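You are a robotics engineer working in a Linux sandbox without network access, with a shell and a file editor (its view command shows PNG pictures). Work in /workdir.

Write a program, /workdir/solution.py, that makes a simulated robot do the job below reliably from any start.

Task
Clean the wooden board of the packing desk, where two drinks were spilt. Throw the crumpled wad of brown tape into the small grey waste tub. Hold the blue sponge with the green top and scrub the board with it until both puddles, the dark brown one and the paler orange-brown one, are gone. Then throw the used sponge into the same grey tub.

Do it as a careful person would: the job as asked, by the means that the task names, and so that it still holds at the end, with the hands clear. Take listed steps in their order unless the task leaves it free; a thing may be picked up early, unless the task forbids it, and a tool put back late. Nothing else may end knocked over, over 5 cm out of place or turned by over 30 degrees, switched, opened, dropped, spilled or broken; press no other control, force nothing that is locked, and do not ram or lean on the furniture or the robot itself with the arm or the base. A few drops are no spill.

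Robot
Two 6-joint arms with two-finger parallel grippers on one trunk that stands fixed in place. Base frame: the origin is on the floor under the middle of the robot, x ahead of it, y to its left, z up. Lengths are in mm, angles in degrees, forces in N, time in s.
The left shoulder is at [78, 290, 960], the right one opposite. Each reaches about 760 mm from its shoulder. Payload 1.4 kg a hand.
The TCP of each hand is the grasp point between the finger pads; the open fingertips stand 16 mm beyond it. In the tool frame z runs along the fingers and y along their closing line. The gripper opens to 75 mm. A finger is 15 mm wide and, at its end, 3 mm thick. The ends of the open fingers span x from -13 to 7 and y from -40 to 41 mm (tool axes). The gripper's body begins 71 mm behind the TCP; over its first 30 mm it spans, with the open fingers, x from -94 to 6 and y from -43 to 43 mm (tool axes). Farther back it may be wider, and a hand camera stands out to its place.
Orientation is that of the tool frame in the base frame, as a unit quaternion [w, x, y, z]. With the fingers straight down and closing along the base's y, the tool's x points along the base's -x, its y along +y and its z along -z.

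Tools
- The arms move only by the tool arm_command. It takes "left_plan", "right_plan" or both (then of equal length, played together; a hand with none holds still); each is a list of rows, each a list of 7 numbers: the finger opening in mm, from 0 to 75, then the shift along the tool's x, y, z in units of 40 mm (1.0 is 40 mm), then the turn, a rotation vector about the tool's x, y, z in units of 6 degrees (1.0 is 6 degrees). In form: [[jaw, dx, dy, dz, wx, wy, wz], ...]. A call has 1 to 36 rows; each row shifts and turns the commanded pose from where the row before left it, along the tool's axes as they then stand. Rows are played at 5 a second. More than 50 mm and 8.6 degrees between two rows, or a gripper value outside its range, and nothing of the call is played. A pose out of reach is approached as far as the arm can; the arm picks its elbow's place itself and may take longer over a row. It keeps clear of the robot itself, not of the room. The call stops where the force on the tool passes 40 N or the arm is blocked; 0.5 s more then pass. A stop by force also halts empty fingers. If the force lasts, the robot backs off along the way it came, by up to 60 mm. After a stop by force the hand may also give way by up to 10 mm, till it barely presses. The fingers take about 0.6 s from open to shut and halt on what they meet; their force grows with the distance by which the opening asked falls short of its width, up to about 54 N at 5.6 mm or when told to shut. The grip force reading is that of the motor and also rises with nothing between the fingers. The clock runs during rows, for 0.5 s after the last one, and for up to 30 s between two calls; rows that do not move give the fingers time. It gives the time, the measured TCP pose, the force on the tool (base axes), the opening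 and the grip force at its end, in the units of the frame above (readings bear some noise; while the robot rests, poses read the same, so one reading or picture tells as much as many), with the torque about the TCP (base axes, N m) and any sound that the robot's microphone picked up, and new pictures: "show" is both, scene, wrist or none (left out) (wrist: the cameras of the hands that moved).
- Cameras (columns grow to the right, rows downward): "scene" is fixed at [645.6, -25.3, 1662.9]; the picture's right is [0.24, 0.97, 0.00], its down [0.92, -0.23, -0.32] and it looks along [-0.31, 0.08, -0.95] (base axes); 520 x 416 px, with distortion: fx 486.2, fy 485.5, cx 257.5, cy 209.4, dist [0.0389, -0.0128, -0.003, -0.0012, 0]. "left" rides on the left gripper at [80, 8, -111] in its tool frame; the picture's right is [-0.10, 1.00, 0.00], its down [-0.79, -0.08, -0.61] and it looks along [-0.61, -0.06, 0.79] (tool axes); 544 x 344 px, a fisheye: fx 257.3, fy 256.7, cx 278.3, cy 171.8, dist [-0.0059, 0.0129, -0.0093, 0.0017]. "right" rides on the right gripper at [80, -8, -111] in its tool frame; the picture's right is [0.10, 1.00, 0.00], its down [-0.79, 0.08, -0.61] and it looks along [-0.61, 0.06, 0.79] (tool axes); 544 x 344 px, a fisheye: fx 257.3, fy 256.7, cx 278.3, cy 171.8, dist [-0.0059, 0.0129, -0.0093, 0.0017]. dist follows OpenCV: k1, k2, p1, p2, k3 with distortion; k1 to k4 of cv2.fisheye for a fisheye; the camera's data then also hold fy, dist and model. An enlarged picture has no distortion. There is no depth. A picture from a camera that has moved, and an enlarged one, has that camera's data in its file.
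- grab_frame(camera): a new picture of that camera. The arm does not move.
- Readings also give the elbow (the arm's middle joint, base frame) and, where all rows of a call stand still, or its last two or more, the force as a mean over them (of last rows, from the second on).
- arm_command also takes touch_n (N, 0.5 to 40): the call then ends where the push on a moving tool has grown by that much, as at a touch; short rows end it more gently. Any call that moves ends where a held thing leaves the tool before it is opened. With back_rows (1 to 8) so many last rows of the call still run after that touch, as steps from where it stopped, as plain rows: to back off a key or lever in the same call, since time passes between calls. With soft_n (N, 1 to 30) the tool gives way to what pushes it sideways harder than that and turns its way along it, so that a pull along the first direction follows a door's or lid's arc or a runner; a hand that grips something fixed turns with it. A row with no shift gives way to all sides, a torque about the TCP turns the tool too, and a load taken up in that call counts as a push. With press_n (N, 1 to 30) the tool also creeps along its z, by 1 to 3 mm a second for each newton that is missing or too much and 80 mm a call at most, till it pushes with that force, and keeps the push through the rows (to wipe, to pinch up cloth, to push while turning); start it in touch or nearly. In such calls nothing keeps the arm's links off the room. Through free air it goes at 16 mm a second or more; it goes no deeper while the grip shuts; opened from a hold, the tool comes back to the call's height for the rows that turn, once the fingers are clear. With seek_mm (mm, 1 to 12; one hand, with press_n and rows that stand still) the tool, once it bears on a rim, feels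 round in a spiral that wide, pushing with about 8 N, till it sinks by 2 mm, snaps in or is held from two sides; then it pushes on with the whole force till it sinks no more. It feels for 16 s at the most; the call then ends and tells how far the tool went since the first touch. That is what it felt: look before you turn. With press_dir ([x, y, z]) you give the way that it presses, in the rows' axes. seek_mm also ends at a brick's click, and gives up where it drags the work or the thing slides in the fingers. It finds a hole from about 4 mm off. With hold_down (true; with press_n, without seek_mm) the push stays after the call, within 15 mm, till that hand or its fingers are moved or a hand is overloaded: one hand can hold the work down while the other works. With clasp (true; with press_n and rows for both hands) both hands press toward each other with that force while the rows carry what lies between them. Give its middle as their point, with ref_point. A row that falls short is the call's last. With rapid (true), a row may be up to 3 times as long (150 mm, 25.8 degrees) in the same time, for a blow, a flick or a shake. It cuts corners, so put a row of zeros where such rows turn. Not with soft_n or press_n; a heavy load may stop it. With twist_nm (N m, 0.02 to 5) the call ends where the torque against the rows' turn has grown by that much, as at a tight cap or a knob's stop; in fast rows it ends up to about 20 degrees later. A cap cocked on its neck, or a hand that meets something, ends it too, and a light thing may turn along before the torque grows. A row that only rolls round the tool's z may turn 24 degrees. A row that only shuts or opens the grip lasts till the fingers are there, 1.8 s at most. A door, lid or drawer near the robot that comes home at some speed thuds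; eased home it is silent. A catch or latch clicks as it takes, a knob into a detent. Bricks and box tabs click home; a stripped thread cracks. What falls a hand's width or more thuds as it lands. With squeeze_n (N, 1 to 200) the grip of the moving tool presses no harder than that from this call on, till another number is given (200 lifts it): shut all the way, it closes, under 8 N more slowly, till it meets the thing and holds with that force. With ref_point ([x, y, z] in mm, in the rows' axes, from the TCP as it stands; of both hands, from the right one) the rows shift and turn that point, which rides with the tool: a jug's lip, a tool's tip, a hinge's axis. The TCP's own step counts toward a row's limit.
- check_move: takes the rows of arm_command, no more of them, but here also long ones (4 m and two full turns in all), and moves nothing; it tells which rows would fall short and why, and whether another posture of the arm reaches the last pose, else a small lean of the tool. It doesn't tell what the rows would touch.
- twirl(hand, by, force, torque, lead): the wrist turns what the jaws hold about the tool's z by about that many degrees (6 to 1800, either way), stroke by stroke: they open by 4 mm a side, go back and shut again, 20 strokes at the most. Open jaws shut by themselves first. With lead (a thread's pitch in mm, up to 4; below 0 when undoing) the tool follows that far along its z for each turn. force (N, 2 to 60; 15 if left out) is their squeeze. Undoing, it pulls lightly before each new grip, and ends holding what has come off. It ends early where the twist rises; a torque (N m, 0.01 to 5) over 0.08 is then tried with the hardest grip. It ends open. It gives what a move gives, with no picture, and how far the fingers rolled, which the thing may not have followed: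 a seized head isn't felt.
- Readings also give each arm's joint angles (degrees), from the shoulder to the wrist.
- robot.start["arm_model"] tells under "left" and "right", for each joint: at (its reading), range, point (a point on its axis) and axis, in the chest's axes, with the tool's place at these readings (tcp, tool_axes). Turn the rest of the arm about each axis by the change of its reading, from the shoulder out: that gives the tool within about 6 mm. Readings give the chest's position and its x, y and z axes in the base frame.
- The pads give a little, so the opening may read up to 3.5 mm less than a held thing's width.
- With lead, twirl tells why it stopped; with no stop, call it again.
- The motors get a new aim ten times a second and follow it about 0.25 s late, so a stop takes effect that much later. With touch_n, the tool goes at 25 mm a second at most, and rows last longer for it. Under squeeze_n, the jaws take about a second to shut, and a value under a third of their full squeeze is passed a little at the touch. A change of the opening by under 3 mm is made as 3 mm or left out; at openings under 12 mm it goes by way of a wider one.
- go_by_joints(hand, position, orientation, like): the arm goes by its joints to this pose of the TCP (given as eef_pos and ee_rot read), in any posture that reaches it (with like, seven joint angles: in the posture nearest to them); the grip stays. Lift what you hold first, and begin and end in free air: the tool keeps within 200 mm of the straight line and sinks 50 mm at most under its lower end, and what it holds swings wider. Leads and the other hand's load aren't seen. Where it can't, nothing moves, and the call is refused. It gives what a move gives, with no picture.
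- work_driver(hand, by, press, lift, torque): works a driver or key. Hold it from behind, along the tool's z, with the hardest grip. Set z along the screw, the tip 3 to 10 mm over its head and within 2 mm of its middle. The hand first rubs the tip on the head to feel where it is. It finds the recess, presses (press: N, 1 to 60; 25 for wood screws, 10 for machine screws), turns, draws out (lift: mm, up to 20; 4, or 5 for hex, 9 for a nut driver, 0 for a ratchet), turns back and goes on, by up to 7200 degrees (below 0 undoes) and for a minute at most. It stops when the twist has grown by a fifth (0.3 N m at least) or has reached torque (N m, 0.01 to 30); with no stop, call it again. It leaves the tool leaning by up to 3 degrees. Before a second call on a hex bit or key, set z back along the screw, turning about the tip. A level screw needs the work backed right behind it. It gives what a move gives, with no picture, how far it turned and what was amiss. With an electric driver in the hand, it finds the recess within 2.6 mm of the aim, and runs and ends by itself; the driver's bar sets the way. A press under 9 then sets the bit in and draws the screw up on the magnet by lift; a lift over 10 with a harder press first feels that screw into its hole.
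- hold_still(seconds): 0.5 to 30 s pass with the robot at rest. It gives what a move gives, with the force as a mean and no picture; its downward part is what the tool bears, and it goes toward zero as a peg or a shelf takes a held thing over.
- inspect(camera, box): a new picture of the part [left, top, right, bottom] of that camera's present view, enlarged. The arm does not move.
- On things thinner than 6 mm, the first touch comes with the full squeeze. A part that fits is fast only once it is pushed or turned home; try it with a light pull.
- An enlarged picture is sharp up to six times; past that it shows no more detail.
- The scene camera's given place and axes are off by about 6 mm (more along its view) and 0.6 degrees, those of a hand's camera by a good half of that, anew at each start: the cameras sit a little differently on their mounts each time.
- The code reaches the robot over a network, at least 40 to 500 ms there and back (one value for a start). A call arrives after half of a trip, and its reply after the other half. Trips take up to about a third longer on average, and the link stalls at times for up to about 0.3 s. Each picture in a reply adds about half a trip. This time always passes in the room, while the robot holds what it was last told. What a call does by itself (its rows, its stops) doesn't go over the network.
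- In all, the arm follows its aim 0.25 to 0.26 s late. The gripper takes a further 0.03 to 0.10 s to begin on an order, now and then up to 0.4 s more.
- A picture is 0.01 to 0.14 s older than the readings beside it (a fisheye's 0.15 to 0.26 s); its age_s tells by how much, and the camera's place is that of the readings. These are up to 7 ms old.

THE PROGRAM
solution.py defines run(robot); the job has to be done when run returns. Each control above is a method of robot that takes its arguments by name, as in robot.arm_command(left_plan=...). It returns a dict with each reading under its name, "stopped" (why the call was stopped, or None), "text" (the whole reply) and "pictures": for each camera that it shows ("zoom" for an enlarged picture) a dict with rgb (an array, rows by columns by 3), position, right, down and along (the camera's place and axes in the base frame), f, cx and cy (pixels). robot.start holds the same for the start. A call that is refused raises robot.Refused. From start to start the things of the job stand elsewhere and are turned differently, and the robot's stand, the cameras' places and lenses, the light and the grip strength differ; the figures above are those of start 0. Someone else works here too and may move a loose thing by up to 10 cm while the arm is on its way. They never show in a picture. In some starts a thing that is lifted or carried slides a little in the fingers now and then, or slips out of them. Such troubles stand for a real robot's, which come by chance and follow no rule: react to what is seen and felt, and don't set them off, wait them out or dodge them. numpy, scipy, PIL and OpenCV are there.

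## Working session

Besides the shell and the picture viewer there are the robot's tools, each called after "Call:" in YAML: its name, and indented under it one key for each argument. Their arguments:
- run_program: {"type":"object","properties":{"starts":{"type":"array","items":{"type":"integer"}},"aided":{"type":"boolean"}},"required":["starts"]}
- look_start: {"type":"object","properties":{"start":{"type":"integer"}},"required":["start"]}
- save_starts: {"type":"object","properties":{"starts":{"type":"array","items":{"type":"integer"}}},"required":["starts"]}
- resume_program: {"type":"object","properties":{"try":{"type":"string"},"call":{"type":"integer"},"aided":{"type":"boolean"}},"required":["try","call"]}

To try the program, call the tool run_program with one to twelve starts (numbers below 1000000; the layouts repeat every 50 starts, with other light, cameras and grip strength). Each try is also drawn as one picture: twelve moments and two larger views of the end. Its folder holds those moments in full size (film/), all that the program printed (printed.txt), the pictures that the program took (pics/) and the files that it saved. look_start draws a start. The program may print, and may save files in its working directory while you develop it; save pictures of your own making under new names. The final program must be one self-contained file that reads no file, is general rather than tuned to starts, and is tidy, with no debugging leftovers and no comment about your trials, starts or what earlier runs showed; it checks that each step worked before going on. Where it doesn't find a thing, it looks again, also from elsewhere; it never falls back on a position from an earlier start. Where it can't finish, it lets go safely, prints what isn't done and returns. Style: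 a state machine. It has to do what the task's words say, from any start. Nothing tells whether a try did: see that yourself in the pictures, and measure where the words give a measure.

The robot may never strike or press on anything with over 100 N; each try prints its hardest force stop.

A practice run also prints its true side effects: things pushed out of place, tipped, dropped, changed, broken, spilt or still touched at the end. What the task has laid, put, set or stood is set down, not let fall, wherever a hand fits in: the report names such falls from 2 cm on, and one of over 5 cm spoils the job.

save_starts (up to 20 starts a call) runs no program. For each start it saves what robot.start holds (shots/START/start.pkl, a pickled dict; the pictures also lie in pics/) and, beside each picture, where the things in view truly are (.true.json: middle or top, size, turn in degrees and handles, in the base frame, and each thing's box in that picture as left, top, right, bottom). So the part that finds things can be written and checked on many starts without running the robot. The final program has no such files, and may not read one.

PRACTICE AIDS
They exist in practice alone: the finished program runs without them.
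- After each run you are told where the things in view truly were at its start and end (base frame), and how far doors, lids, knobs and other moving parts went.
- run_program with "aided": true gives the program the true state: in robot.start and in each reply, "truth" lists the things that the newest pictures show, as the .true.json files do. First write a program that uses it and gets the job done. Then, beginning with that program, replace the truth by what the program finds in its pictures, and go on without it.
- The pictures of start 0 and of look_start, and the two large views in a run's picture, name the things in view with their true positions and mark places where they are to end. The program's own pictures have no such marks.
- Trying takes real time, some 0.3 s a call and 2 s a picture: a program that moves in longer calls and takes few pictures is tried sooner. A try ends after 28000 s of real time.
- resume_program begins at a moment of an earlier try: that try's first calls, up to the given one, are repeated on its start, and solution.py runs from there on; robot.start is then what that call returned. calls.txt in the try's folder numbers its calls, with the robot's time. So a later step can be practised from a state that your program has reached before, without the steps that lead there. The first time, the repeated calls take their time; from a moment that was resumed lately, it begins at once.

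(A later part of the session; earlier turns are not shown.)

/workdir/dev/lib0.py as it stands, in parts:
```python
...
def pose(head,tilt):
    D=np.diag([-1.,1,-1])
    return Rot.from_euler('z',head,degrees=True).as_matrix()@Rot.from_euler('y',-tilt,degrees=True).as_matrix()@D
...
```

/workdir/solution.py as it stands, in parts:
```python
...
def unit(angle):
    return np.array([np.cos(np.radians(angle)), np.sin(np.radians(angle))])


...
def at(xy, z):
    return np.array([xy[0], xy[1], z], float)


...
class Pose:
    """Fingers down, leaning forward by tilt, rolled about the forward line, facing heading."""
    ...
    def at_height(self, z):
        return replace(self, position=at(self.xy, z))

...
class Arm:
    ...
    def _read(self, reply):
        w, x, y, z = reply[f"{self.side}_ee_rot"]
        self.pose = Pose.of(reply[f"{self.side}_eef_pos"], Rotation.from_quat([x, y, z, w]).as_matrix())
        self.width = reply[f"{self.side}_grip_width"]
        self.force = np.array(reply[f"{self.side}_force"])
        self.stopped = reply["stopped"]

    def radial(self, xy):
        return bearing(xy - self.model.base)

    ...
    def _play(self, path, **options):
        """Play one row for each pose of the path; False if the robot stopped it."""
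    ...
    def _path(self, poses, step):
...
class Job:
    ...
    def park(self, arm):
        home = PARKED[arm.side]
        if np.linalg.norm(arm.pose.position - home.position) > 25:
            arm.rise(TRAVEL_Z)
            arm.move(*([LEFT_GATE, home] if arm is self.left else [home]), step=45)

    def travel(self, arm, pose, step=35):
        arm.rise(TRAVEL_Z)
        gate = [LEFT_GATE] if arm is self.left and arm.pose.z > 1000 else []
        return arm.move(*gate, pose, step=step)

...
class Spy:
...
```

```bash
cd /workdir; cat src/5_job.py src/9_debug.py dev/build.sh dev/u.py dev/m.py dev/geo.py
```

```text
# ----------------------------------------------------------------------------- the job

PARKED = {"left": Pose(np.array([300.0, 390.0, 1030.0]), 20, 18),
          "right": Pose(np.array([270.0, -440.0, 1000.0]), -30, 12)}
# The left hand passes here so that it stays high until it is clear of the cartons.
LEFT_GATE = Pose(np.array([300.0, 160.0, 1020.0]), -25, 18)
WAD_SQUEEZE = 15
SPONGE_SQUEEZE = 15
SCRUB_PRESS = 5


def wad_among(view, patches):
    """The brown patch of the wad's size, as a box, or None."""
    for blob, strength in patches:
        if strength > 0.33 and 350 < blob.area < 1700 and blob.width < 42:
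            return replace(WAD, xy=view.raised(blob.xy, BOARD_Z + WAD.height / 2), yaw=blob.yaw)
    return None


class Job:
    def __init__(self, robot):
        self.robot = robot
        self.left, self.right = Arm(robot, "left"), Arm(robot, "right")
        self.arm = None
        self.wad_binned = False
        self.puddles = None

    def scene(self):
        return View(self.robot.grab_frame(camera="scene")["pictures"]["scene"])

    def scene_close(self, xy, reach):
        x0, x1, y0, y1 = around(xy, reach)
        corners = [(x, y, BOARD_Z) for x in (x0, x1) for y in (y0, y1)]
        picture = self.robot.start["pictures"]["scene"]
        u, v = project(picture, corners)
        rows, columns = picture["rgb"].shape[:2]
        box = [max(0, int(u.min())), max(0, int(v.min())),
               min(columns, int(u.max()) + 1), min(rows, int(v.max()) + 1)]
        return View(self.robot.inspect(camera="scene", box=box)["pictures"]["zoom"], around(xy, reach), 1.0)

    def park(self, arm):
        home = PARKED[arm.side]
        if np.linalg.norm(arm.pose.position - home.position) > 25:
            arm.rise(TRAVEL_Z)
            arm.move(*([LEFT_GATE, home] if arm is self.left else [home]), step=45)

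    def travel(self, arm, pose, step=35):
        arm.rise(TRAVEL_Z)
        gate = [LEFT_GATE] if arm is self.left and arm.pose.z > 1000 else []
        return arm.move(*gate, pose, step=step)

    def survey(self):
        self.park(self.left)
        self.park(self.right)
        view = self.view = self.scene()
        self.tub, self.sponge = view.find_tub(), view.find_sponge()
        patches = [p for p in view.brown_patches() if self.right.distance(p[0].xy) < 730]
        self.wad = wad_among(view, patches)
        if self.puddles is None:
            self.puddles = [blob.points for blob, _ in patches if blob.area > 1700]
            self.puddles.sort(key=lambda points: self.right.distance(points.mean(axis=0)))
            for points in self.puddles:
                self.scene_close(points.mean(axis=0), 90)
        if self.wad:
            return "take_wad"
        if self.sponge and self.tub.outline_distance(self.sponge.xy) < 0:
            return None
        return "take_sponge"

    def take_wad(self):
        plans = [(plan_wad_grip(arm, self.wad, [self.tub, self.sponge]), arm) for arm in (self.right, self.left)]
        (_, grip, opening), arm = min(((plan, arm) for plan, arm in plans if plan),
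                                      key=lambda option: option[0][0] + 8 * (option[1] is self.left))
        self.arm = arm
        arm.opening = opening
        self.travel(arm, grip.at_height(TRAVEL_Z - 10))
        for height in (32, None):
            view = arm.look(grip.xy, 130)
            blobs = view.blobs(view.opened(view.seen & (view.red > 0.12), 5), 300)
            places = [view.raised(blob.xy, BOARD_Z + 10) for blob in blobs]
            xy = min(places, key=lambda xy: np.linalg.norm(xy - grip.xy))
            self.note("wad seen", xy, "scene", self.wad.xy)
            grip = grip.over(xy)
            arm.offset = xy - self.wad.xy
            if height:
                arm.settle(grip.at_height(TRAVEL_Z - 25))
                arm.settle(grip.at_height(grip.z + height))
        arm.settle(grip.at_height(grip.z + 16))
        touched = arm.lower_to_touch(grip.z - 25, 5)
        self.note("touch", touched, arm.pose.z - grip.z)
        arm.move(arm.aim.at_height(arm.aim.z + 3))
        arm.look(grip.xy, 100)
        arm.set_jaws(0, WAD_SQUEEZE)
        self.note("gripped")
        self.load = load_points(replace(WAD, xy=arm.pose.xy, yaw=grip.heading), grip.over(arm.pose.xy))
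        self.grip, self.grip_opening = grip, opening
        arm.rise(TRAVEL_Z)
        arm.look(grip.xy, 100)
        self.note("lifted")
        return "bin_wad"

    def bin_wad(self):
        arm = self.arm
        tub = replace(self.tub, xy=self.tub.xy + arm.offset)
        drop = plan_drop(arm, tub, self.load, self.grip.tilt)
        self.travel(arm, drop.at_height(max(drop.z, TRAVEL_Z)), step=20)
        arm.settle(drop, 4)
        seen = arm.look(tub.xy, 220).find_tub(True)
        self.note("over tub", tub.xy, seen)
        arm.set_jaws(arm.width + 25)
        return "survey"

    def scrub_path(self, points, heading):
        axes = np.array([unit(heading), unit(heading + 90)])
        local = points @ axes.T
        low, high = local.min(axis=0), local.max(axis=0)
        middle = (low + high) / 2 @ axes
        half = np.maximum((high - low) / 2 - [14, 2], [12, 14])
        return middle, half[:, None] * axes

    def scrub_tilt(self):
        arm = self.right
        for tilt in range(30, 51, 4):
            poses = []
            for points in self.puddles:
                heading = arm.radial(points.mean(axis=0))
                middle, (along, across) = self.scrub_path(points, heading)
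                poses += [Pose(at(middle + arm.offset + along + side * across, BOARD_Z + 25), heading, tilt)
                          for side in (-1, 1)]
            if arm.model.reaches(poses).all():
                break
        return tilt

    def grip_sponge(self, arm, grip):
        arm.opening = OPEN
        shift = grip.xy - self.sponge.xy
        self.travel(arm, grip.at_height(TRAVEL_Z - 10))
        for height in (40, None):
            view = arm.look(grip.xy, 140)
            seen = view.find_sponge(True)
            self.note("sponge seen", seen, view.misfit, "scene", self.sponge.xy, self.sponge.yaw)
            arm.offset = seen.xy - self.sponge.xy
            grip = replace(grip.over(seen.xy + shift), heading=grip.heading + wrap(seen.yaw - grip.heading, 180))
            if height:
                arm.settle(grip.at_height(grip.z + height))
        arm.settle(grip.at_height(grip.z + 30))
        arm.settle(grip)
        arm.look(grip.xy, 100)
        arm.set_jaws(0, SPONGE_SQUEEZE)
        self.note("gripped")
        self.grip = arm.pose
        self.load = load_points(replace(SPONGE, xy=seen.xy, yaw=seen.yaw), arm.pose)
        arm.rise(grip.z + 35)
        arm.look(grip.xy, 100)
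        self.note("lifted")

    def take_sponge(self):
        arm = self.right
        self.tilt = self.scrub_tilt()
        options = sponge_grips(arm, self.sponge, [self.tub], [self.tilt])
        best = arm.model.cheapest([(cost, with_reserve(arm, pose)) for cost, pose in options if cost < 40])
        if not best:
            return "pass_sponge"
        self.grip_sponge(arm, best[0])
        return "scrub"

    def pass_sponge(self):
        arm, view = self.left, self.view
        free = view.wood | (view.box_distance(self.sponge, view.xy) < 12)
        free &= np.abs(view.brown) < 0.1
        free |= (view.box_distance(self.sponge, view.xy) < 12)
        room = view.depth_in(view.closed(free, 4))
        places = view.xy[::8, ::8][room[::8, ::8] > 55]
        options = []
        for xy in places:
            if self.right.distance(xy) > 620 or arm.distance(xy) > 520:
                continue
            for turn in (0, -15, -30):
                spot = replace(SPONGE, xy=xy, yaw=self.right.radial(xy) + turn)
                clear = view.sample(room, spot.grid()).min()
                pose = with_tips_at(Pose(at(xy, 0), spot.yaw, self.tilt), OPEN, SPONGE_GRIP_HEIGHT)
                cost = 3 * shortfall(clear, 35) + np.linalg.norm(xy - self.sponge.xy) / 20 + abs(turn) / 5
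                options.append((cost, with_reserve(self.right, pose, 30)))
        stage = self.right.model.cheapest(options)[0]
        options = []
        for cost, pose in sponge_grips(arm, self.sponge, [self.tub], (12, 18, 25, 32, 40), (0, -6, 6, -12, 12)):
            for heading in (stage.heading, stage.heading - 180):
                ahead = (pose.xy - self.sponge.xy) @ unit(pose.heading)
                put = replace(pose.over(stage.xy + ahead * unit(heading)), heading=heading)
                options.append((cost + abs(heading - pose.heading) / 20 + abs(heading - arm.radial(stage.xy)) / 8
                                + 3 * crowding(put, OPEN, [self.tub]),
                                with_reserve(arm, pose) + [put.at_height(put.z + 40), put]))
        poses = arm.model.cheapest(options)
        put = poses[-1]
        self.note("stage", put)
        self.grip_sponge(arm, poses[0])
        put = put.over(put.xy + arm.offset).at_height(self.grip.z)
        arm.move(put.at_height(arm.aim.z), step=15)
        arm.move(put.at_height(put.z + 10), step=8)
        touched = arm.lower_to_touch(put.z - 20, 3)
        self.note("put", touched, arm.pose.z - put.z)
        arm.set_jaws(OPEN)
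        self.note("released")
        return "survey"

    def scrub(self):
        arm = self.right
        for points in self.puddles:
            heading = arm.radial(points.mean(axis=0))
            middle, (along, across) = self.scrub_path(points, heading)
            middle = middle + arm.offset
            pose = Pose(at(middle, self.grip.z), heading, self.grip.tilt)
            for round_ in range(3):
                arm.move(pose.at_height(pose.z + 35), step=20)
                arm.move(pose.at_height(pose.z + 12), step=8)
                touched = arm.lower_to_touch(pose.z - 20, 3)
                self.note("down", touched, arm.pose.z - pose.z, "want", middle - arm.offset)
                arm.rub([middle] * 8, SCRUB_PRESS, 10)
                self.note("pressed")
                loop = [middle + np.cos(a) * along + np.sin(a) * across for a in np.linspace(0, 2 * np.pi, 12, endpoint=False)]
                arm.rub(loop * 2 + [middle], SCRUB_PRESS, 20)
                self.note("rubbed")
                arm.aim = arm.aim.at_height(arm.pose.z - 10)
                arm.rise(pose.z + 45)
                arm.look(middle, 100)
                other = max(self.puddles, key=lambda p: np.linalg.norm(p.mean(axis=0) - middle)).mean(axis=0)
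                arm.move(Pose(at(other, pose.z + 45), arm.radial(other), pose.tilt), step=20)
                self.scene_close(points.mean(axis=0), 90)
        return "bin_sponge"

    def bin_sponge(self):
        arm = self.right
        tub = replace(self.tub, xy=self.tub.xy + arm.offset)
        drop = plan_drop(arm, tub, self.load, self.grip.tilt)
        self.note("drop", drop)
        self.travel(arm, drop.at_height(max(drop.z, TRAVEL_Z) + 5), step=20)
        arm.settle(drop, 4)
        arm.look(tub.xy, 200)
        self.note("over tub")
        arm.set_jaws(OPEN)
        self.park(arm)
        self.scene_close(self.tub.xy, 100)
        self.note("end")
        return None

    def note(self, *args):
        pass

    def run(self):
        state = "survey"
        for _ in range(12):
            self.note("STATE", state)
            state = getattr(self, state)()
            if state is None:
                break


def run(robot):
    Job(robot).run()


# ---- development wrapper
np.set_printoptions(precision=1, suppress=True, linewidth=250)
class Spy:
    def __init__(s, r):
        s.r = r; s.start = r.start; s.Refused = r.Refused; s.truth = {}; s.t = 0; s.n = 0; s.side = 'right'; s.see(r.start); s.out = open('log.txt', 'w')
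    def see(s, rep):
        for t in rep.get('truth') or []: s.truth[t['name']] = t
        s.t = rep.get('time_s', s.t)
    def __getattr__(s, name):
        f = getattr(s.r, name)
        def g(**kw):
            rep = f(**kw); s.see(rep); s.n += 1
            if name == 'arm_command':
                s.side = 'left' if 'left_plan' in kw else 'right'
                if rep['stopped'] and 'as much as was asked' not in rep['stopped']: print('  !!', s.n, rep['stopped'][:200], file=s.out)
                for l in rep['text'].split('\n'):
                    if 'reach' in l or 'sound' in l or 'heard' in l or 'thud' in l or 'microphone' in l: print('  !!', s.n, l[:200], file=s.out)
            return rep
        return g
def _fmt(a):
    if isinstance(a, Box): return f'Box({a.xy} yaw {wrap(a.yaw,180):.0f} foot {a.foot:.1f})'
    if isinstance(a, Pose): return f'Pose({a.position} {a.angles})'
    if isinstance(a, float): return f'{a:.2f}'
    return str(a)
def _note(self, *args):
    s = self.robot; arm = getattr(self, s.side); o = ''
    if s.truth and args[0] != 'STATE':
        for n in ('tape wad', 'sponge', 'desk waste tub'):
            t = s.truth.get(n)
            if t and (np.linalg.norm(np.array(t['centre'][:2]) - arm.pose.xy) < 60 or args[0] == 'end'): o += f" T:{n.split()[-1]}{np.array(t['centre'])}"
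    print(f'#{s.n} t{s.t:.0f}', *map(_fmt, args), '' if args[0] == 'STATE' else f'|{s.side[0]} {arm.pose.position} {arm.pose.angles} w{arm.width} F{arm.force}' + o, file=s.out, flush=True)
Job.note = _note
def run(robot):
    Job(Spy(robot)).run()
cd /workdir/src; cat 1_head.py 2_vision.py 3_arm.py 4_plan.py 5_job.py > ../solution.py
[ "$1" = final ] || cat 9_debug.py >> ../solution.py
python3 -m py_compile ../solution.py
import sys,time,json,glob,os
from PIL import Image
exec(''.join(open('/workdir/src/'+f).read() for f in ['1_head.py','2_vision.py','3_arm.py','4_plan.py','5_job.py']))
np.set_printoptions(precision=2,suppress=True,linewidth=200)
def pic(f):
    f=f[:-4] if f.endswith('.png') else f
    p=json.load(open(f+'.json'));p={k:(np.array(v) if isinstance(v,list) else v) for k,v in p.items()}
    p['rgb']=np.array(Image.open(f+'.png').convert('RGB'));return p
def tcp_of(p,side):
    s=1 if side=='left' else -1
    C=np.array([[-0.1*s,1,0],[-0.79,-0.08*s,-0.61],[-0.61,-0.06*s,0.79]]).T
    R=np.array([p['right'],p['down'],p['along']]).T@np.linalg.inv(C)
    return p['position']-R@[80,8*s,-111]
def show(ims,n,out='/workdir/view/a.png'):
    H=max(i.shape[0] for i in ims);W=max(i.shape[1] for i in ims);o=[]
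    for i in ims:
        if i.ndim==2: i=np.dstack([i]*3)
        c=np.zeros((H+2,W+2,3),'u1');c[:i.shape[0],:i.shape[1]]=i.clip(0,255);o.append(c)
    while len(o)%n:o.append(o[0]*0)
    Image.fromarray(np.vstack([np.hstack(o[k:k+n]) for k in range(0,len(o),n)])).save(out)
def outline(im,m,c):
    cv2.drawContours(im,cv2.findContours(m.astype('u1'),cv2.RETR_LIST,cv2.CHAIN_APPROX_NONE)[0],-1,c,1)
def u8(v): return v.rgb.clip(0,255).astype('u1').copy()
import sys,numpy as np,cv2,os
from PIL import Image
out=sys.argv[1]; n=int(sys.argv[2]); fs=sys.argv[3:]
ims=[np.array(Image.open(f).convert('RGB')) for f in fs]
H=max(i.shape[0] for i in ims);W=max(i.shape[1] for i in ims)
o=[]
for f,i in zip(fs,ims):
    c=np.zeros((H,W,3),'u1');c[:i.shape[0],:i.shape[1]]=i
    cv2.putText(c,os.path.basename(f)[:-4],(5,18),0,0.55,(255,255,0),1,cv2.LINE_AA);o.append(c)
while len(o)%n:o.append(o[0]*0)
Image.fromarray(np.vstack([np.hstack(o[k:k+n]) for k in range(0,len(o),n)])).save(out)
import numpy as np, cv2, pickle, json
def load(i): return pickle.load(open(f'/workdir/shots/{i}/start.pkl','rb'))
def truth(i):
    T={}
    for c in ['scene','left','right']:
        for t in json.load(open(f'/workdir/shots/{i}/pics/000_{c}.true.json'))['things']: T[t['name']]=t
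    return T
def project(p,P):
    d=np.asarray(P,float)-p['position']
    x,y,z=d@np.asarray(p['right']),d@np.asarray(p['down']),d@np.asarray(p['along'])
    k=p.get('dist')
    if p.get('model')=='fisheye':
        r=np.hypot(x,y)+1e-9; t=np.arctan2(r,z); t2=t*t
        s=t*(1+t2*(k[0]+t2*(k[1]+t2*(k[2]+t2*k[3]))))/r
        u,v=x*s,y*s
    else:
        z=np.maximum(z,1e-6);u,v=x/z,y/z
        if k is not None:
            r2=u*u+v*v; s=1+r2*(k[0]+r2*(k[1]+r2*k[4]))
            u,v=u*s+2*k[2]*u*v+k[3]*(r2+2*u*u),v*s+k[2]*(r2+2*v*v)+2*k[3]*u*v
    return p['cx']+p['f']*u,p['cy']+p.get('fy',p['f'])*v
def top(p,z=750,x0=200,x1=850,y0=-350,y1=400,res=1.5):
    X,Y=np.meshgrid(np.arange(x1,x0,-res),np.arange(y1,y0,-res),indexing='ij')
    u,v=project(p,np.dstack([X,Y,np.full(X.shape,z)]))
    return cv2.remap(p['rgb'],u.astype('f4'),v.astype('f4'),cv2.INTER_CUBIC)
```

```bash
cd /workdir; cat runs/007_start4/log.txt; ls runs/007_start4/pics | tr '\n' ' '; cat runs/007_start4/printed.txt | head; cat shots/0/pics/000_scene.true.json | head -c 2500
```

```text
#0 t0 STATE survey 
#5 t6 STATE take_wad 
#8 t13 wad seen [ 575.9 -100.2] scene [581.6 -95. ] |r [585.9 -94.5 848.2] [35.  26.  -0.5] w56.0 F[1.1 0.3 0.6] T:wad[581. -93. 760.]
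#14 t19 wad seen [ 573.7 -103.7] scene [581.6 -95. ] |r [575.3 -99.5 798.7] [35.3 25.7 -0.4] w56.0 F[-0.7 -0.2  2.2] T:wad[581. -93. 760.]
#16 t23 touch True -5.26 |r [ 573.5 -101.6  762.2] [35.4 25.8 -0.6] w56.0 F[-0.2  0.5  0.8] T:wad[581. -93. 760.]
#20 t29 gripped |r [ 572.6 -102.3  762.1] [35.5 25.5 -0.4] w22.4 F[-1.9  0.1  0.1] T:wad[581. -93. 760.]
#23 t32 lifted |r [ 571.2 -101.7  835.8] [35.6 24.3 -0.2] w22.4 F[ 0.1  0.8 -1.7] T:wad[579. -93. 832.]
#23 t32 STATE bin_wad 
#30 t39 over tub [649.3  25.3] Box([578.7 -58.2] yaw -72 foot 851.4) |r [646.2  24.4 840.9] [14.3 49.3  0. ] w22.4 F[-0.5 -0.6  0.1] T:wad[654.  29. 847.] T:tub[658.  36. 780.]
#31 t41 STATE survey 
#34 t46 STATE take_sponge 
#34 t46 STATE pass_sponge 
#34 t46 stage Pose([440.  184.  774.5] [51.9 25.   0. ]) |r [ 269.9 -440.9  995.7] [-30.2  12.4   0.4] w47.5 F[-0.9  1.1 -0.6]
#37 t52 sponge seen Box([530.8 207.5] yaw -40 foot 753.0) 0.41 scene [534.5 197.7] 320.75 |l [529.7 198.4 842. ] [-39.   24.6   0.3] w75.0 F[-4.   0.  -0.1] T:sponge[535. 200. 766.]
#42 t57 sponge seen Box([530.9 206.6] yaw -40 foot 750.2) 0.59 scene [534.5 197.7] 320.75 |l [527.8 208.3 809.8] [-40.2  24.4   0.2] w75.0 F[-2.3 -1.2 -0.7] T:sponge[535. 200. 766.]
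#50 t69 gripped |l [528.9 203.1 771.5] [-41.   26.5  -1. ] w25.3 F[-4.7 -1.8  2.6] T:sponge[531. 199. 782.]
#53 t71 lifted |l [523.4 209.6 798.7] [-40.5  24.2  -0.8] w23.8 F[-0.8 -0.5 -2.6] T:sponge[526. 207. 807.]
#56 t78 put True 14.60 |l [436.4 195.9 786.1] [51.9 24.9 -0.3] w23.8 F[ 1.9 -1.3  0.3] T:sponge[440. 202. 792.]
#57 t80 released |l [435.8 195.9 786.8] [51.9 25.   0.1] w74.7 F[ 1.5 -0.5  0.4] T:sponge[431. 203. 784.]
#57 t80 STATE survey 
#60 t87 STATE take_sponge 
#63 t93 sponge seen Box([410.4 201.4] yaw 53 foot 741.4) 0.52 scene [410.1 215.7] 232.06 |r [416.1 214.2 843.8] [51.1 43.1 -0.2] w74.5 F[-4.1 -8.   0.5] T:sponge[412. 218. 766.]
#68 t98 sponge seen Box([282.5  74.4] yaw -17 foot 803.7) 0.02 scene [410.1 215.7] 232.06 |r [407.5 198.3 805. ] [52.1 40.9 -0.5] w74.5 F[ 0.  -0.6 -1.9] T:sponge[412. 218. 766.]
  !! 69 right hand out of reach, approached as far as the arm can: row 11 (row 11: the arm would meet the robot's body; short by 4.0 mm and 1.0 degrees)
  !! 70 right hand out of reach, approached as far as the arm can: row 1 (row 1: the arm would meet the robot's body; short by 11.0 mm and 0.0 degrees)
  !! 71 right hand out of reach, approached as far as the arm can: row 1 (row 1: the arm would meet the robot's body; short by 11.0 mm and 0.0 degrees)
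  !! 72 right hand out of reach, approached as far as the arm can: row 1 (row 1: the arm would meet the robot's body; short by 12.0 mm and 0.0 degrees)
  !! 73 right hand out of reach, approached as far as the arm can: row 1 (row 1: the arm would meet the robot's body; short by 11.0 mm and 0.0 degrees)
  !! 74 right hand out of reach, approached as far as the arm can: row 1 (row 1: the arm would meet the robot's body; short by 12.0 mm and 0.0 degrees)
#77 t113 gripped |r [324.6 107.7 813. ] [ 2.4 42.7 -0.6] w0.0 F[ 1.2  0.2 -1.7]
#80 t116 lifted |r [323.6 107.9 927.8] [ 2.8 42.4 -1.4] w0.0 F[ 0.  -0.8 -1.6]
#80 t116 STATE scrub 
#83 t124 down True -3.40 want [461.8  49. ] |r [340.8 -87.9 809.6] [42.  43.1 -0.2] w0.0 F[ 0.6  1.  -1.2]
#84 t126 pressed |r [336.2 -90.3 790.7] [42.1 43.7 -0.2] w0.0 F[-0.4 -0.5  3.4]
#85 t132 rubbed |r [336.3 -91.  709.6] [42.5 43.6 -0.2] w0.0 F[ 2.4 -0.4  1. ]
#93 t150 down True -13.30 want [461.8  49. ] |r [334.5 -93.  799.7] [41.4 43.2  0.1] w0.0 F[-0.5  0.3 -1. ]
#94 t153 pressed |r [336.7 -91.1 779.8] [41.3 43.8  0.1] w0.0 F[-1.3 -0.3  2.8]
#95 t159 rubbed |r [337.  -91.4 698.9] [41.5 43.7  0. ] w0.0 F[ 0.  -0.4  3.1]
#103 t175 down True 18.30 want [461.8  49. ] |r [334.1 -93.2 831.3] [40.8 42.5 -0.3] w0.0 F[ 0.4  0.1 -1.5]
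#104 t177 pressed |r [335.8 -90.7 812.6] [40.9 43.2 -0.4] w0.0 F[ 0.1 -1.5  2.3]
#105 t183 rubbed |r [335.  -92.  728.3] [41.1 42.5 -0.3] w0.0 F[ 1.2 -0.3 -0.7]
#113 t197 down True 20.90 want [ 684.7 -135.8] |r [ 556.4 -274.5  833.9] [14.4 42.4  0.1] w0.0 F[-0.3  1.3 -1.3]
#114 t200 pressed |r [ 560.1 -277.1  819.3] [14.6 43.3 -0.1] w0.0 F[0.6 0.3 2.4]
#115 t206 rubbed |r [ 556.8 -278.8  729.5] [15.2 42.1  0.3] w0.0 F[ 3.5 -1.  -2.2]
#123 t221 down True 13.40 want [ 684.7 -135.8] |r [ 561.4 -277.2  826.4] [14.9 43.5  0.2] w0.0 F[2.3 0.2 0.2]
#124 t224 pressed |r [ 556.8 -277.4  810. ] [15.  43.5  0.2] w0.0 F[-3.6 -0.5  2.8]
#125 t230 rubbed |r [ 553.8 -279.3  722.9] [15.2 42.6  0.5] w0.0 F[ 2.6 -1.8 -0.9]
#133 t246 down True 4.80 want [ 684.7 -135.8] |r [ 556.5 -276.2  817.8] [14.6 42.6  0.1] w0.0 F[ 2.   0.2 -0.3]
#134 t248 pressed |r [ 558.5 -277.1  802.5] [14.6 43.1  0. ] w0.0 F[-0.6  0.2  2.7]
#135 t254 rubbed |r [ 554.7 -279.9  714.8] [15.1 42.   0.1] w0.0 F[ 2.9 -1.1 -0.4]
#140 t263 STATE bin_sponge 
#140 t263 drop Pose([582.4 -95.1 883.7] [-22.7  42.7   0. ]) |r [456.6  46.4 871.3] [41.4 42.8  0.1] w0.0 F[-4.5 -4.7  0. ]
#145 t269 over tub |r [582.2 -95.6 881.7] [-22.1  43.    0.4] w0.0 F[-1.4  0.1  1.4]
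#148 t274 end |r [ 266.3 -443.6 1000.7] [-30.   12.   -0.4] w74.7 F[-3.3  3.5 -4.8] T:wad[612.  34. 764.] T:sponge[412. 218. 766.] T:tub[658.  36. 780.]
000_left.json 000_left.png 000_right.json 000_right.png 000_scene.json 000_scene.png 004_scene.json 004_scene.png 005_zoom.json 005_zoom.png 006_zoom.json 006_zoom.png 010_right.json 010_right.png 017_right.json 017_right.png 023_right.json 023_right.png 028_right.json 028_right.png 036_right.json 036_right.png 041_scene.json 041_scene.png 045_left.json 045_left.png 051_left.json 051_left.png 059_left.json 059_left.png 064_left.json 064_left.png 074_scene.json 074_scene.png 078_right.json 078_right.png 084_right.json 084_right.png 093_right.json 093_right.png 098_right.json 098_right.png 109_right.json 109_right.png 111_zoom.json 111_zoom.png 121_right.json 121_right.png 124_zoom.json 124_zoom.png 134_right.json 134_right.png 136_zoom.json 136_zoom.png 146_right.json 146_right.png 148_zoom.json 148_zoom.png 158_right.json 158_right.png 160_zoom.json 160_zoom.png 169_right.json 169_right.png 172_zoom.json 172_zoom.png 177_right.json 177_right.png 180_zoom.json 180_zoom.png {"time_s": 0.0, "things": [{"name": "tape wad", "centre": [454.0, -75.0, 760.0], "size": [50.0, 26.0, 20.0], "yaw": 140.0, "tilt": 2, "foot_top_z": [749.0, 771.0], "box": [202, 258, 219, 282]}, {"name": "desk waste tub", "centre": [542.0, -17.0, 780.0], "size": [100.0, 130.0, 60.0], "yaw": -50.0, "tilt": 0, "foot_top_z": [750.0, 810.0], "box": [207, 264, 295, 350]}, {"name": "sponge", "centre": [402.0, 207.0, 766.0], "corners": [[454.0, 221.0, 753.0], [369.0, 250.0, 753.0], [350.0, 193.0, 767.0], [435.0, 165.0, 779.0]], "top_z": 782.0, "box": [328, 184, 365, 236]}, {"name": "near dust flap of the y-series carton", "centre": [312.0, 419.0, 867.0], "handles":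 [[301.0, 407.0, 880.0]], "moves": "turns", "axis": [0.68, -0.73, 0.0], "pivot": [326.0, 430.0, 853.0], "now": 142.0, "shut_open": [0.0, 150.0], "box": [438, 97, 468, 150]}, {"name": "y-series carton tuck flap", "centre": [436.0, 452.0, 957.0], "moves": "turns", "axis": [0.73, 0.68, 0.0], "pivot": [442.0, 445.0, 952.0], "now": 18.0, "shut_open": [4.0, 90.0], "box": [465, 126, 523, 166]}, {"name": "y-series carton lid", "centre": [437.0, 451.0, 904.0], "handles": [[443.0, 445.0, 951.0]], "moves": "turns", "axis": [0.73, 0.68, 0.0], "pivot": [431.0, 458.0, 855.0], "now": 100.0, "shut_open": [0.0, 175.0], "box": [445, 134, 523, 195]}, {"name": "lot k pouch", "centre": [493.0, 385.0, 772.0], "corners": [[528.0, 483.0, 772.0], [396.0, 358.0, 772.0], [460.0, 290.0, 772.0], [593.0, 414.0, 772.0]], "top_z": 775.0, "box": [397, 189, 506, 279]}, {"name": "lot k pouch", "centre": [492.0, 384.0, 763.0], "corners": [[590.0, 420.0, 763.0], [521.0, 484.0, 763.0], [396.0, 352.0, 763.0], [465.0, 287.0, 763.0]], "top_z": 766.0, "box": [395, 191, 503, 267]}, {"name": "lot k pouch", "centre": [490.0, 382.0, 754.0], "corners": [[589.0, 415.0, 754.0], [522.0, 481.0, 754.0], [394.0, 352.0, 754.0], [461.0, 286.0, 754.0]], "top_z": 757.0, "box": [392, 192, 480, 278]}, {"name": "protective film", "centre": [597.0, 278.0, 756.0], "corners": [[672.0, 330.0, 756.0], [619.0, 358.0, 756.0], [516.0, 239.0, 756.0], [568.0, 194.0, 756.0]], "top_z": 756.0, "own_corners": [[516.0, 239.0, 756.0], [568.0, 194.0, 756.0], [672.0, 313.0, 756.0], [619.0, 358.0, 756.0]], "lies_open": 1.0, "box": [369, 265, 456, 333]}, {"name": "filmed phone screen", "centre": [594.0, 276.0, 754.0], "size": [74.0, 163.0, 3.0], "yaw": -41.0, "tilt": 0, "foot_top_z": [753.0, 755.0], "box": [363, 262, 458, 335]}, {"name": "tuck-top y-series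 carton", "centre": [396.0,
```

View /workdir/runs/007_start4/film.png

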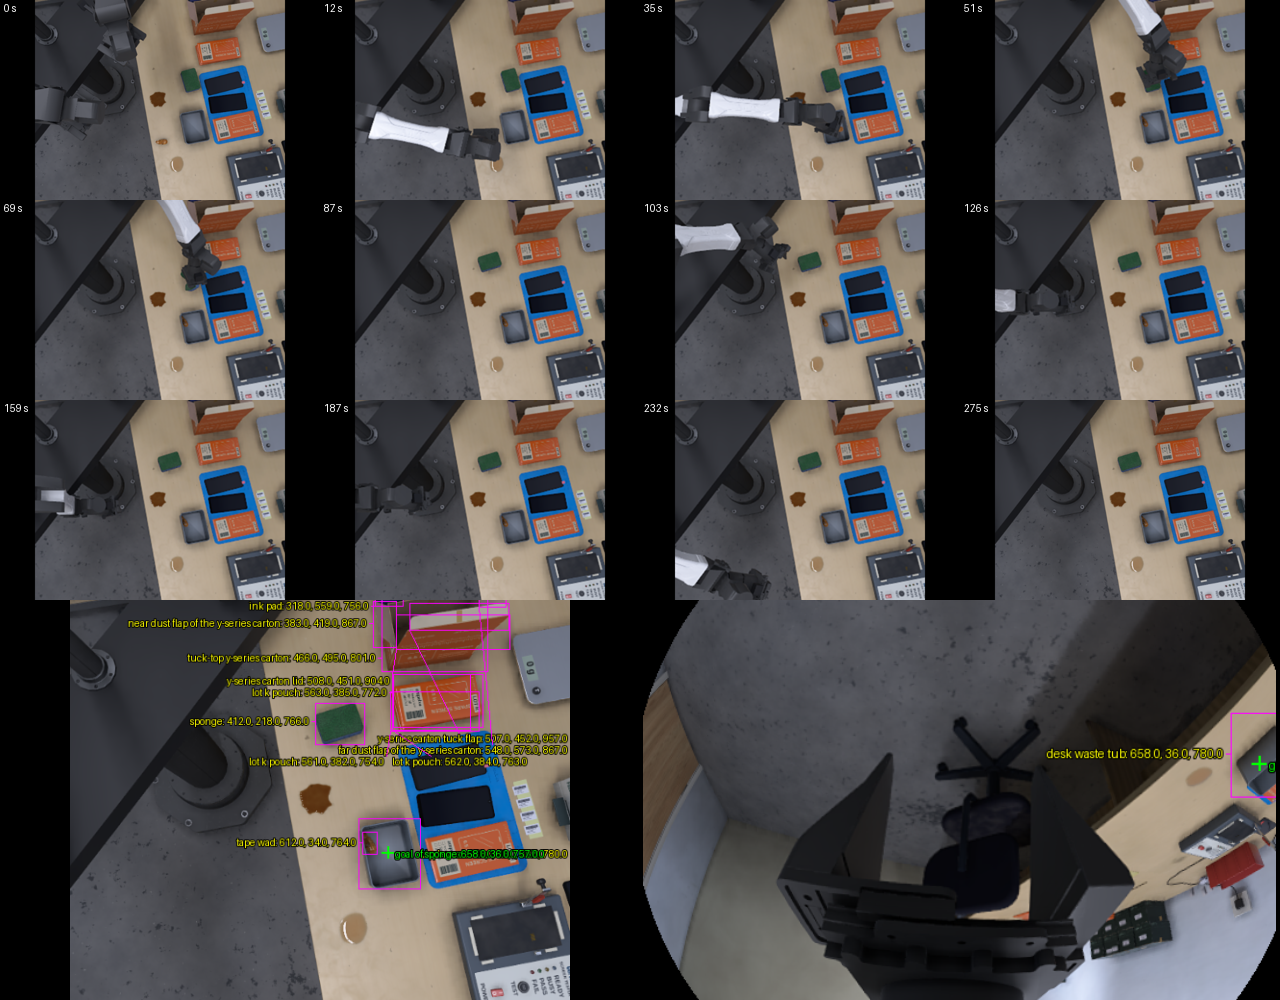

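```bash
cd /workdir; P=runs/007_start4/pics; python3 dev/m.py view/a.png 3 $P/010_right.png $P/017_right.png $P/023_right.png $P/045_left.png $P/051_left.png $P/059_left.png $P/064_left.png $P/078_right.png $P/084_right.png; cat $P/051_left.json
```

```text
{"position": [442.2, 291.5, 877.0], "right": [0.7102, 0.7028, 0.0421], "down": [0.3035, -0.3596, 0.8824], "along": [0.6353, -0.6138, -0.4687], "f": 257.3, "cx": 278.3, "cy": 171.8, "fy": 256.7, "dist": [-0.0059, 0.0129, -0.0093, 0.0017], "model": "fisheye", "age_s": 0.235}
```

View /workdir/view/a.png

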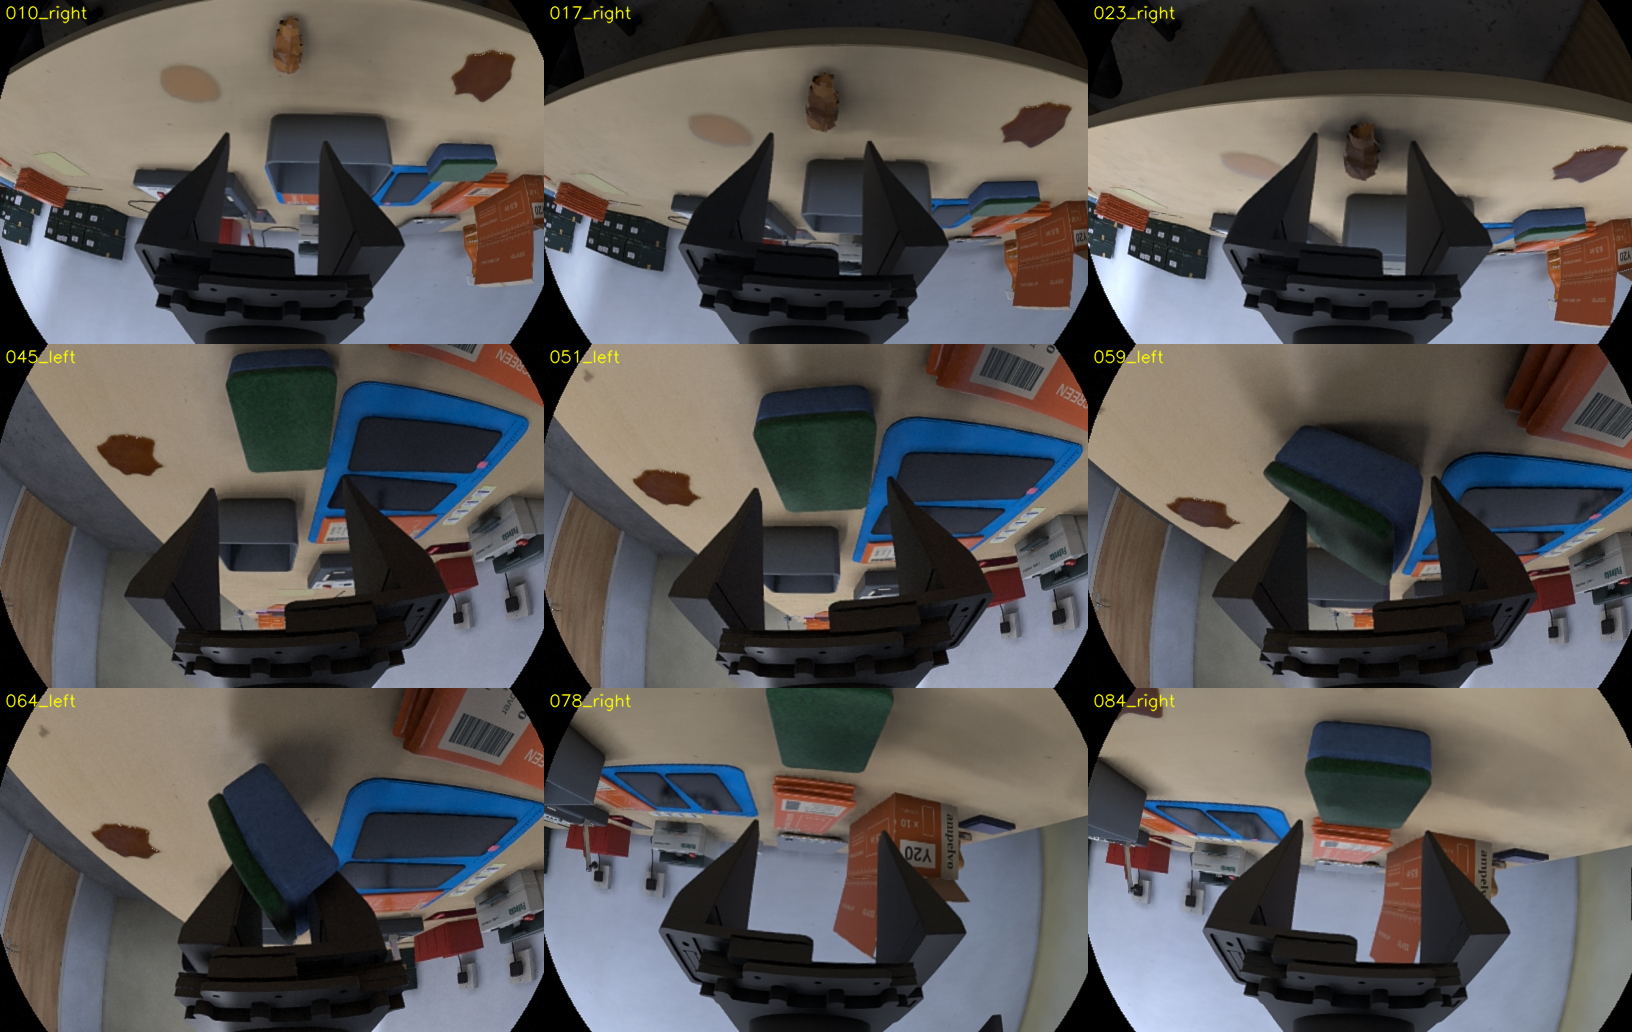

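```bash
cd /workdir; sed -n 35,53p runs/007_start4/calls.txt | cut -c1-400; ls runs/007_start4
```

```text
35 51.1 s arm_command
36 52.0 s arm_command
37 52.2 s grab_frame
38 53.8 s arm_command
39 54.7 s arm_command
40 55.7 s arm_command
41 56.6 s arm_command
42 56.8 s grab_frame
43 58.0 s arm_command
44 58.9 s arm_command
45 60.3 s arm_command
46 61.2 s arm_command
47 62.1 s arm_command
48 63.1 s arm_command
49 63.3 s grab_frame
50 68.6 s arm_command
51 70.4 s arm_command
52 71.4 s arm_command
53 71.6 s grab_frame
calls.txt
film
film.png
log.txt
pics
printed.txt
solution.py
```

```bash
cd /workdir; cat > dev/exp1.py <<'EOF'

def run(robot):
    job = Job(Spy(robot)); out = job.robot.out
    for arm, xy in ((job.left, (500, 200)), (job.right, (520, -50))):
        h = arm.radial(np.array(xy))
        p = Pose(at(xy, 850), h, 25)
        job.travel(arm, p)
        ax = np.array([[*unit(h), 0], [*unit(h+90), 0], [0, 0, 1]])
        def rep(tag):
            print(arm.side, tag, 'aim', ax @ (arm.aim.position - p.position), 'pose', ax @ (arm.pose.position - p.position), arm.pose.angles - p.angles, 'F', arm.force, file=out)
        arm.aim = p
        rep('arrive')
        for k in range(3):
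            arm._read(job.robot.hold_still(seconds=1)); rep('wait')
        for axis in (1, 0, 2):
            for d in (2, 2, 2, 2, 0, -2, -2, -2, -2, -2, -2, 0, 4, 4, -4):
                arm._play([replace(arm.aim, position=arm.aim.position + d * ax[axis])]); rep(f'step{axis} {d}')
        arm._play(arm._path([arm.aim.at_height(810)], 10)); rep('down')
        arm._play([arm.aim]); rep('w')
        arm._play(arm._path([arm.aim.at_height(850)], 10)); rep('up')
        job.park(arm)
EOF
sh dev/build.sh; cat dev/exp1.py >> solution.py
```

```text
(no output)
```

Call:
run_program:
  starts: [4]

```text
start 4: the program ran to its end; ended at 117 s after 106 calls; force stops 0; side effects: none; picture: runs/008_start4/film.png
truly, at the start (base frame, mm): tape wad middle [581.0, -93.0, 760.0], turned -143.0 degrees; desk waste tub middle [658.0, 36.0, 780.0], turned 45.0 degrees; sponge middle [535.0, 200.0, 766.0]; near dust flap of the y-series carton middle [383.0, 419.0, 867.0], turned to 142.0 degrees (shut 0.0, open 150.0); y-series carton tuck flap middle [507.0, 452.0, 957.0], turned to 18.0 degrees (shut 4.0, open 90.0); y-series carton lid middle [508.0, 451.0, 904.0], turned to 100.0 degrees (shut 0.0, open 175.0)
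truly, at the end (base frame, mm): tape wad middle [581.0, -93.0, 760.0], turned -143.0 degrees; desk waste tub middle [658.0, 36.0, 780.0], turned 45.0 degrees; sponge middle [535.0, 200.0, 766.0]; near dust flap of the y-series carton middle [383.0, 419.0, 867.0], turned to 142.0 degrees (shut 0.0, open 150.0); y-series carton tuck flap middle [507.0, 452.0, 957.0], turned to 18.0 degrees (shut 4.0, open 90.0); y-series carton lid middle [508.0, 451.0, 904.0], turned to 100.0 degrees (shut 0.0, open 175.0); tuck-top y-series carton middle [466.0, 495.0, 801.0], turned -47.0 degrees; ink pad middle [318.0, 559.0, 756.0], turned -45.0 degrees; far dust flap of the y-series carton middle [548.0, 573.0, 867.0], turned to 142.0 degrees (shut 0.0, open 150.0); rubber stamp middle [382.0, 622.0, 789.0], turned -45.0 degrees; lot k pouch middle [563.0, 385.0, 772.0]; lot k pouch middle [562.0, 384.0, 763.0]; lot k pouch middle [561.0, 382.0, 754.0]
truly, parts that move: near dust flap of the y-series carton turns from 0 (shut) to 150 (open) degrees: 142 at the start, 142 to 142 on the way, 142 at the end; y-series carton tuck flap turns from 4 (shut) to 90 (open) degrees: 18 at the start, 18 to 18 on the way, 18 at the end; y-series carton lid turns from 0 (shut) to 175 (open) degrees: 100 at the start, 100 to 100 on the way, 100 at the end; far dust flap of the y-series carton turns from 0 (shut) to 150 (open) degrees: 142 at the start, 142 to 142 on the way, 142 at the end
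```

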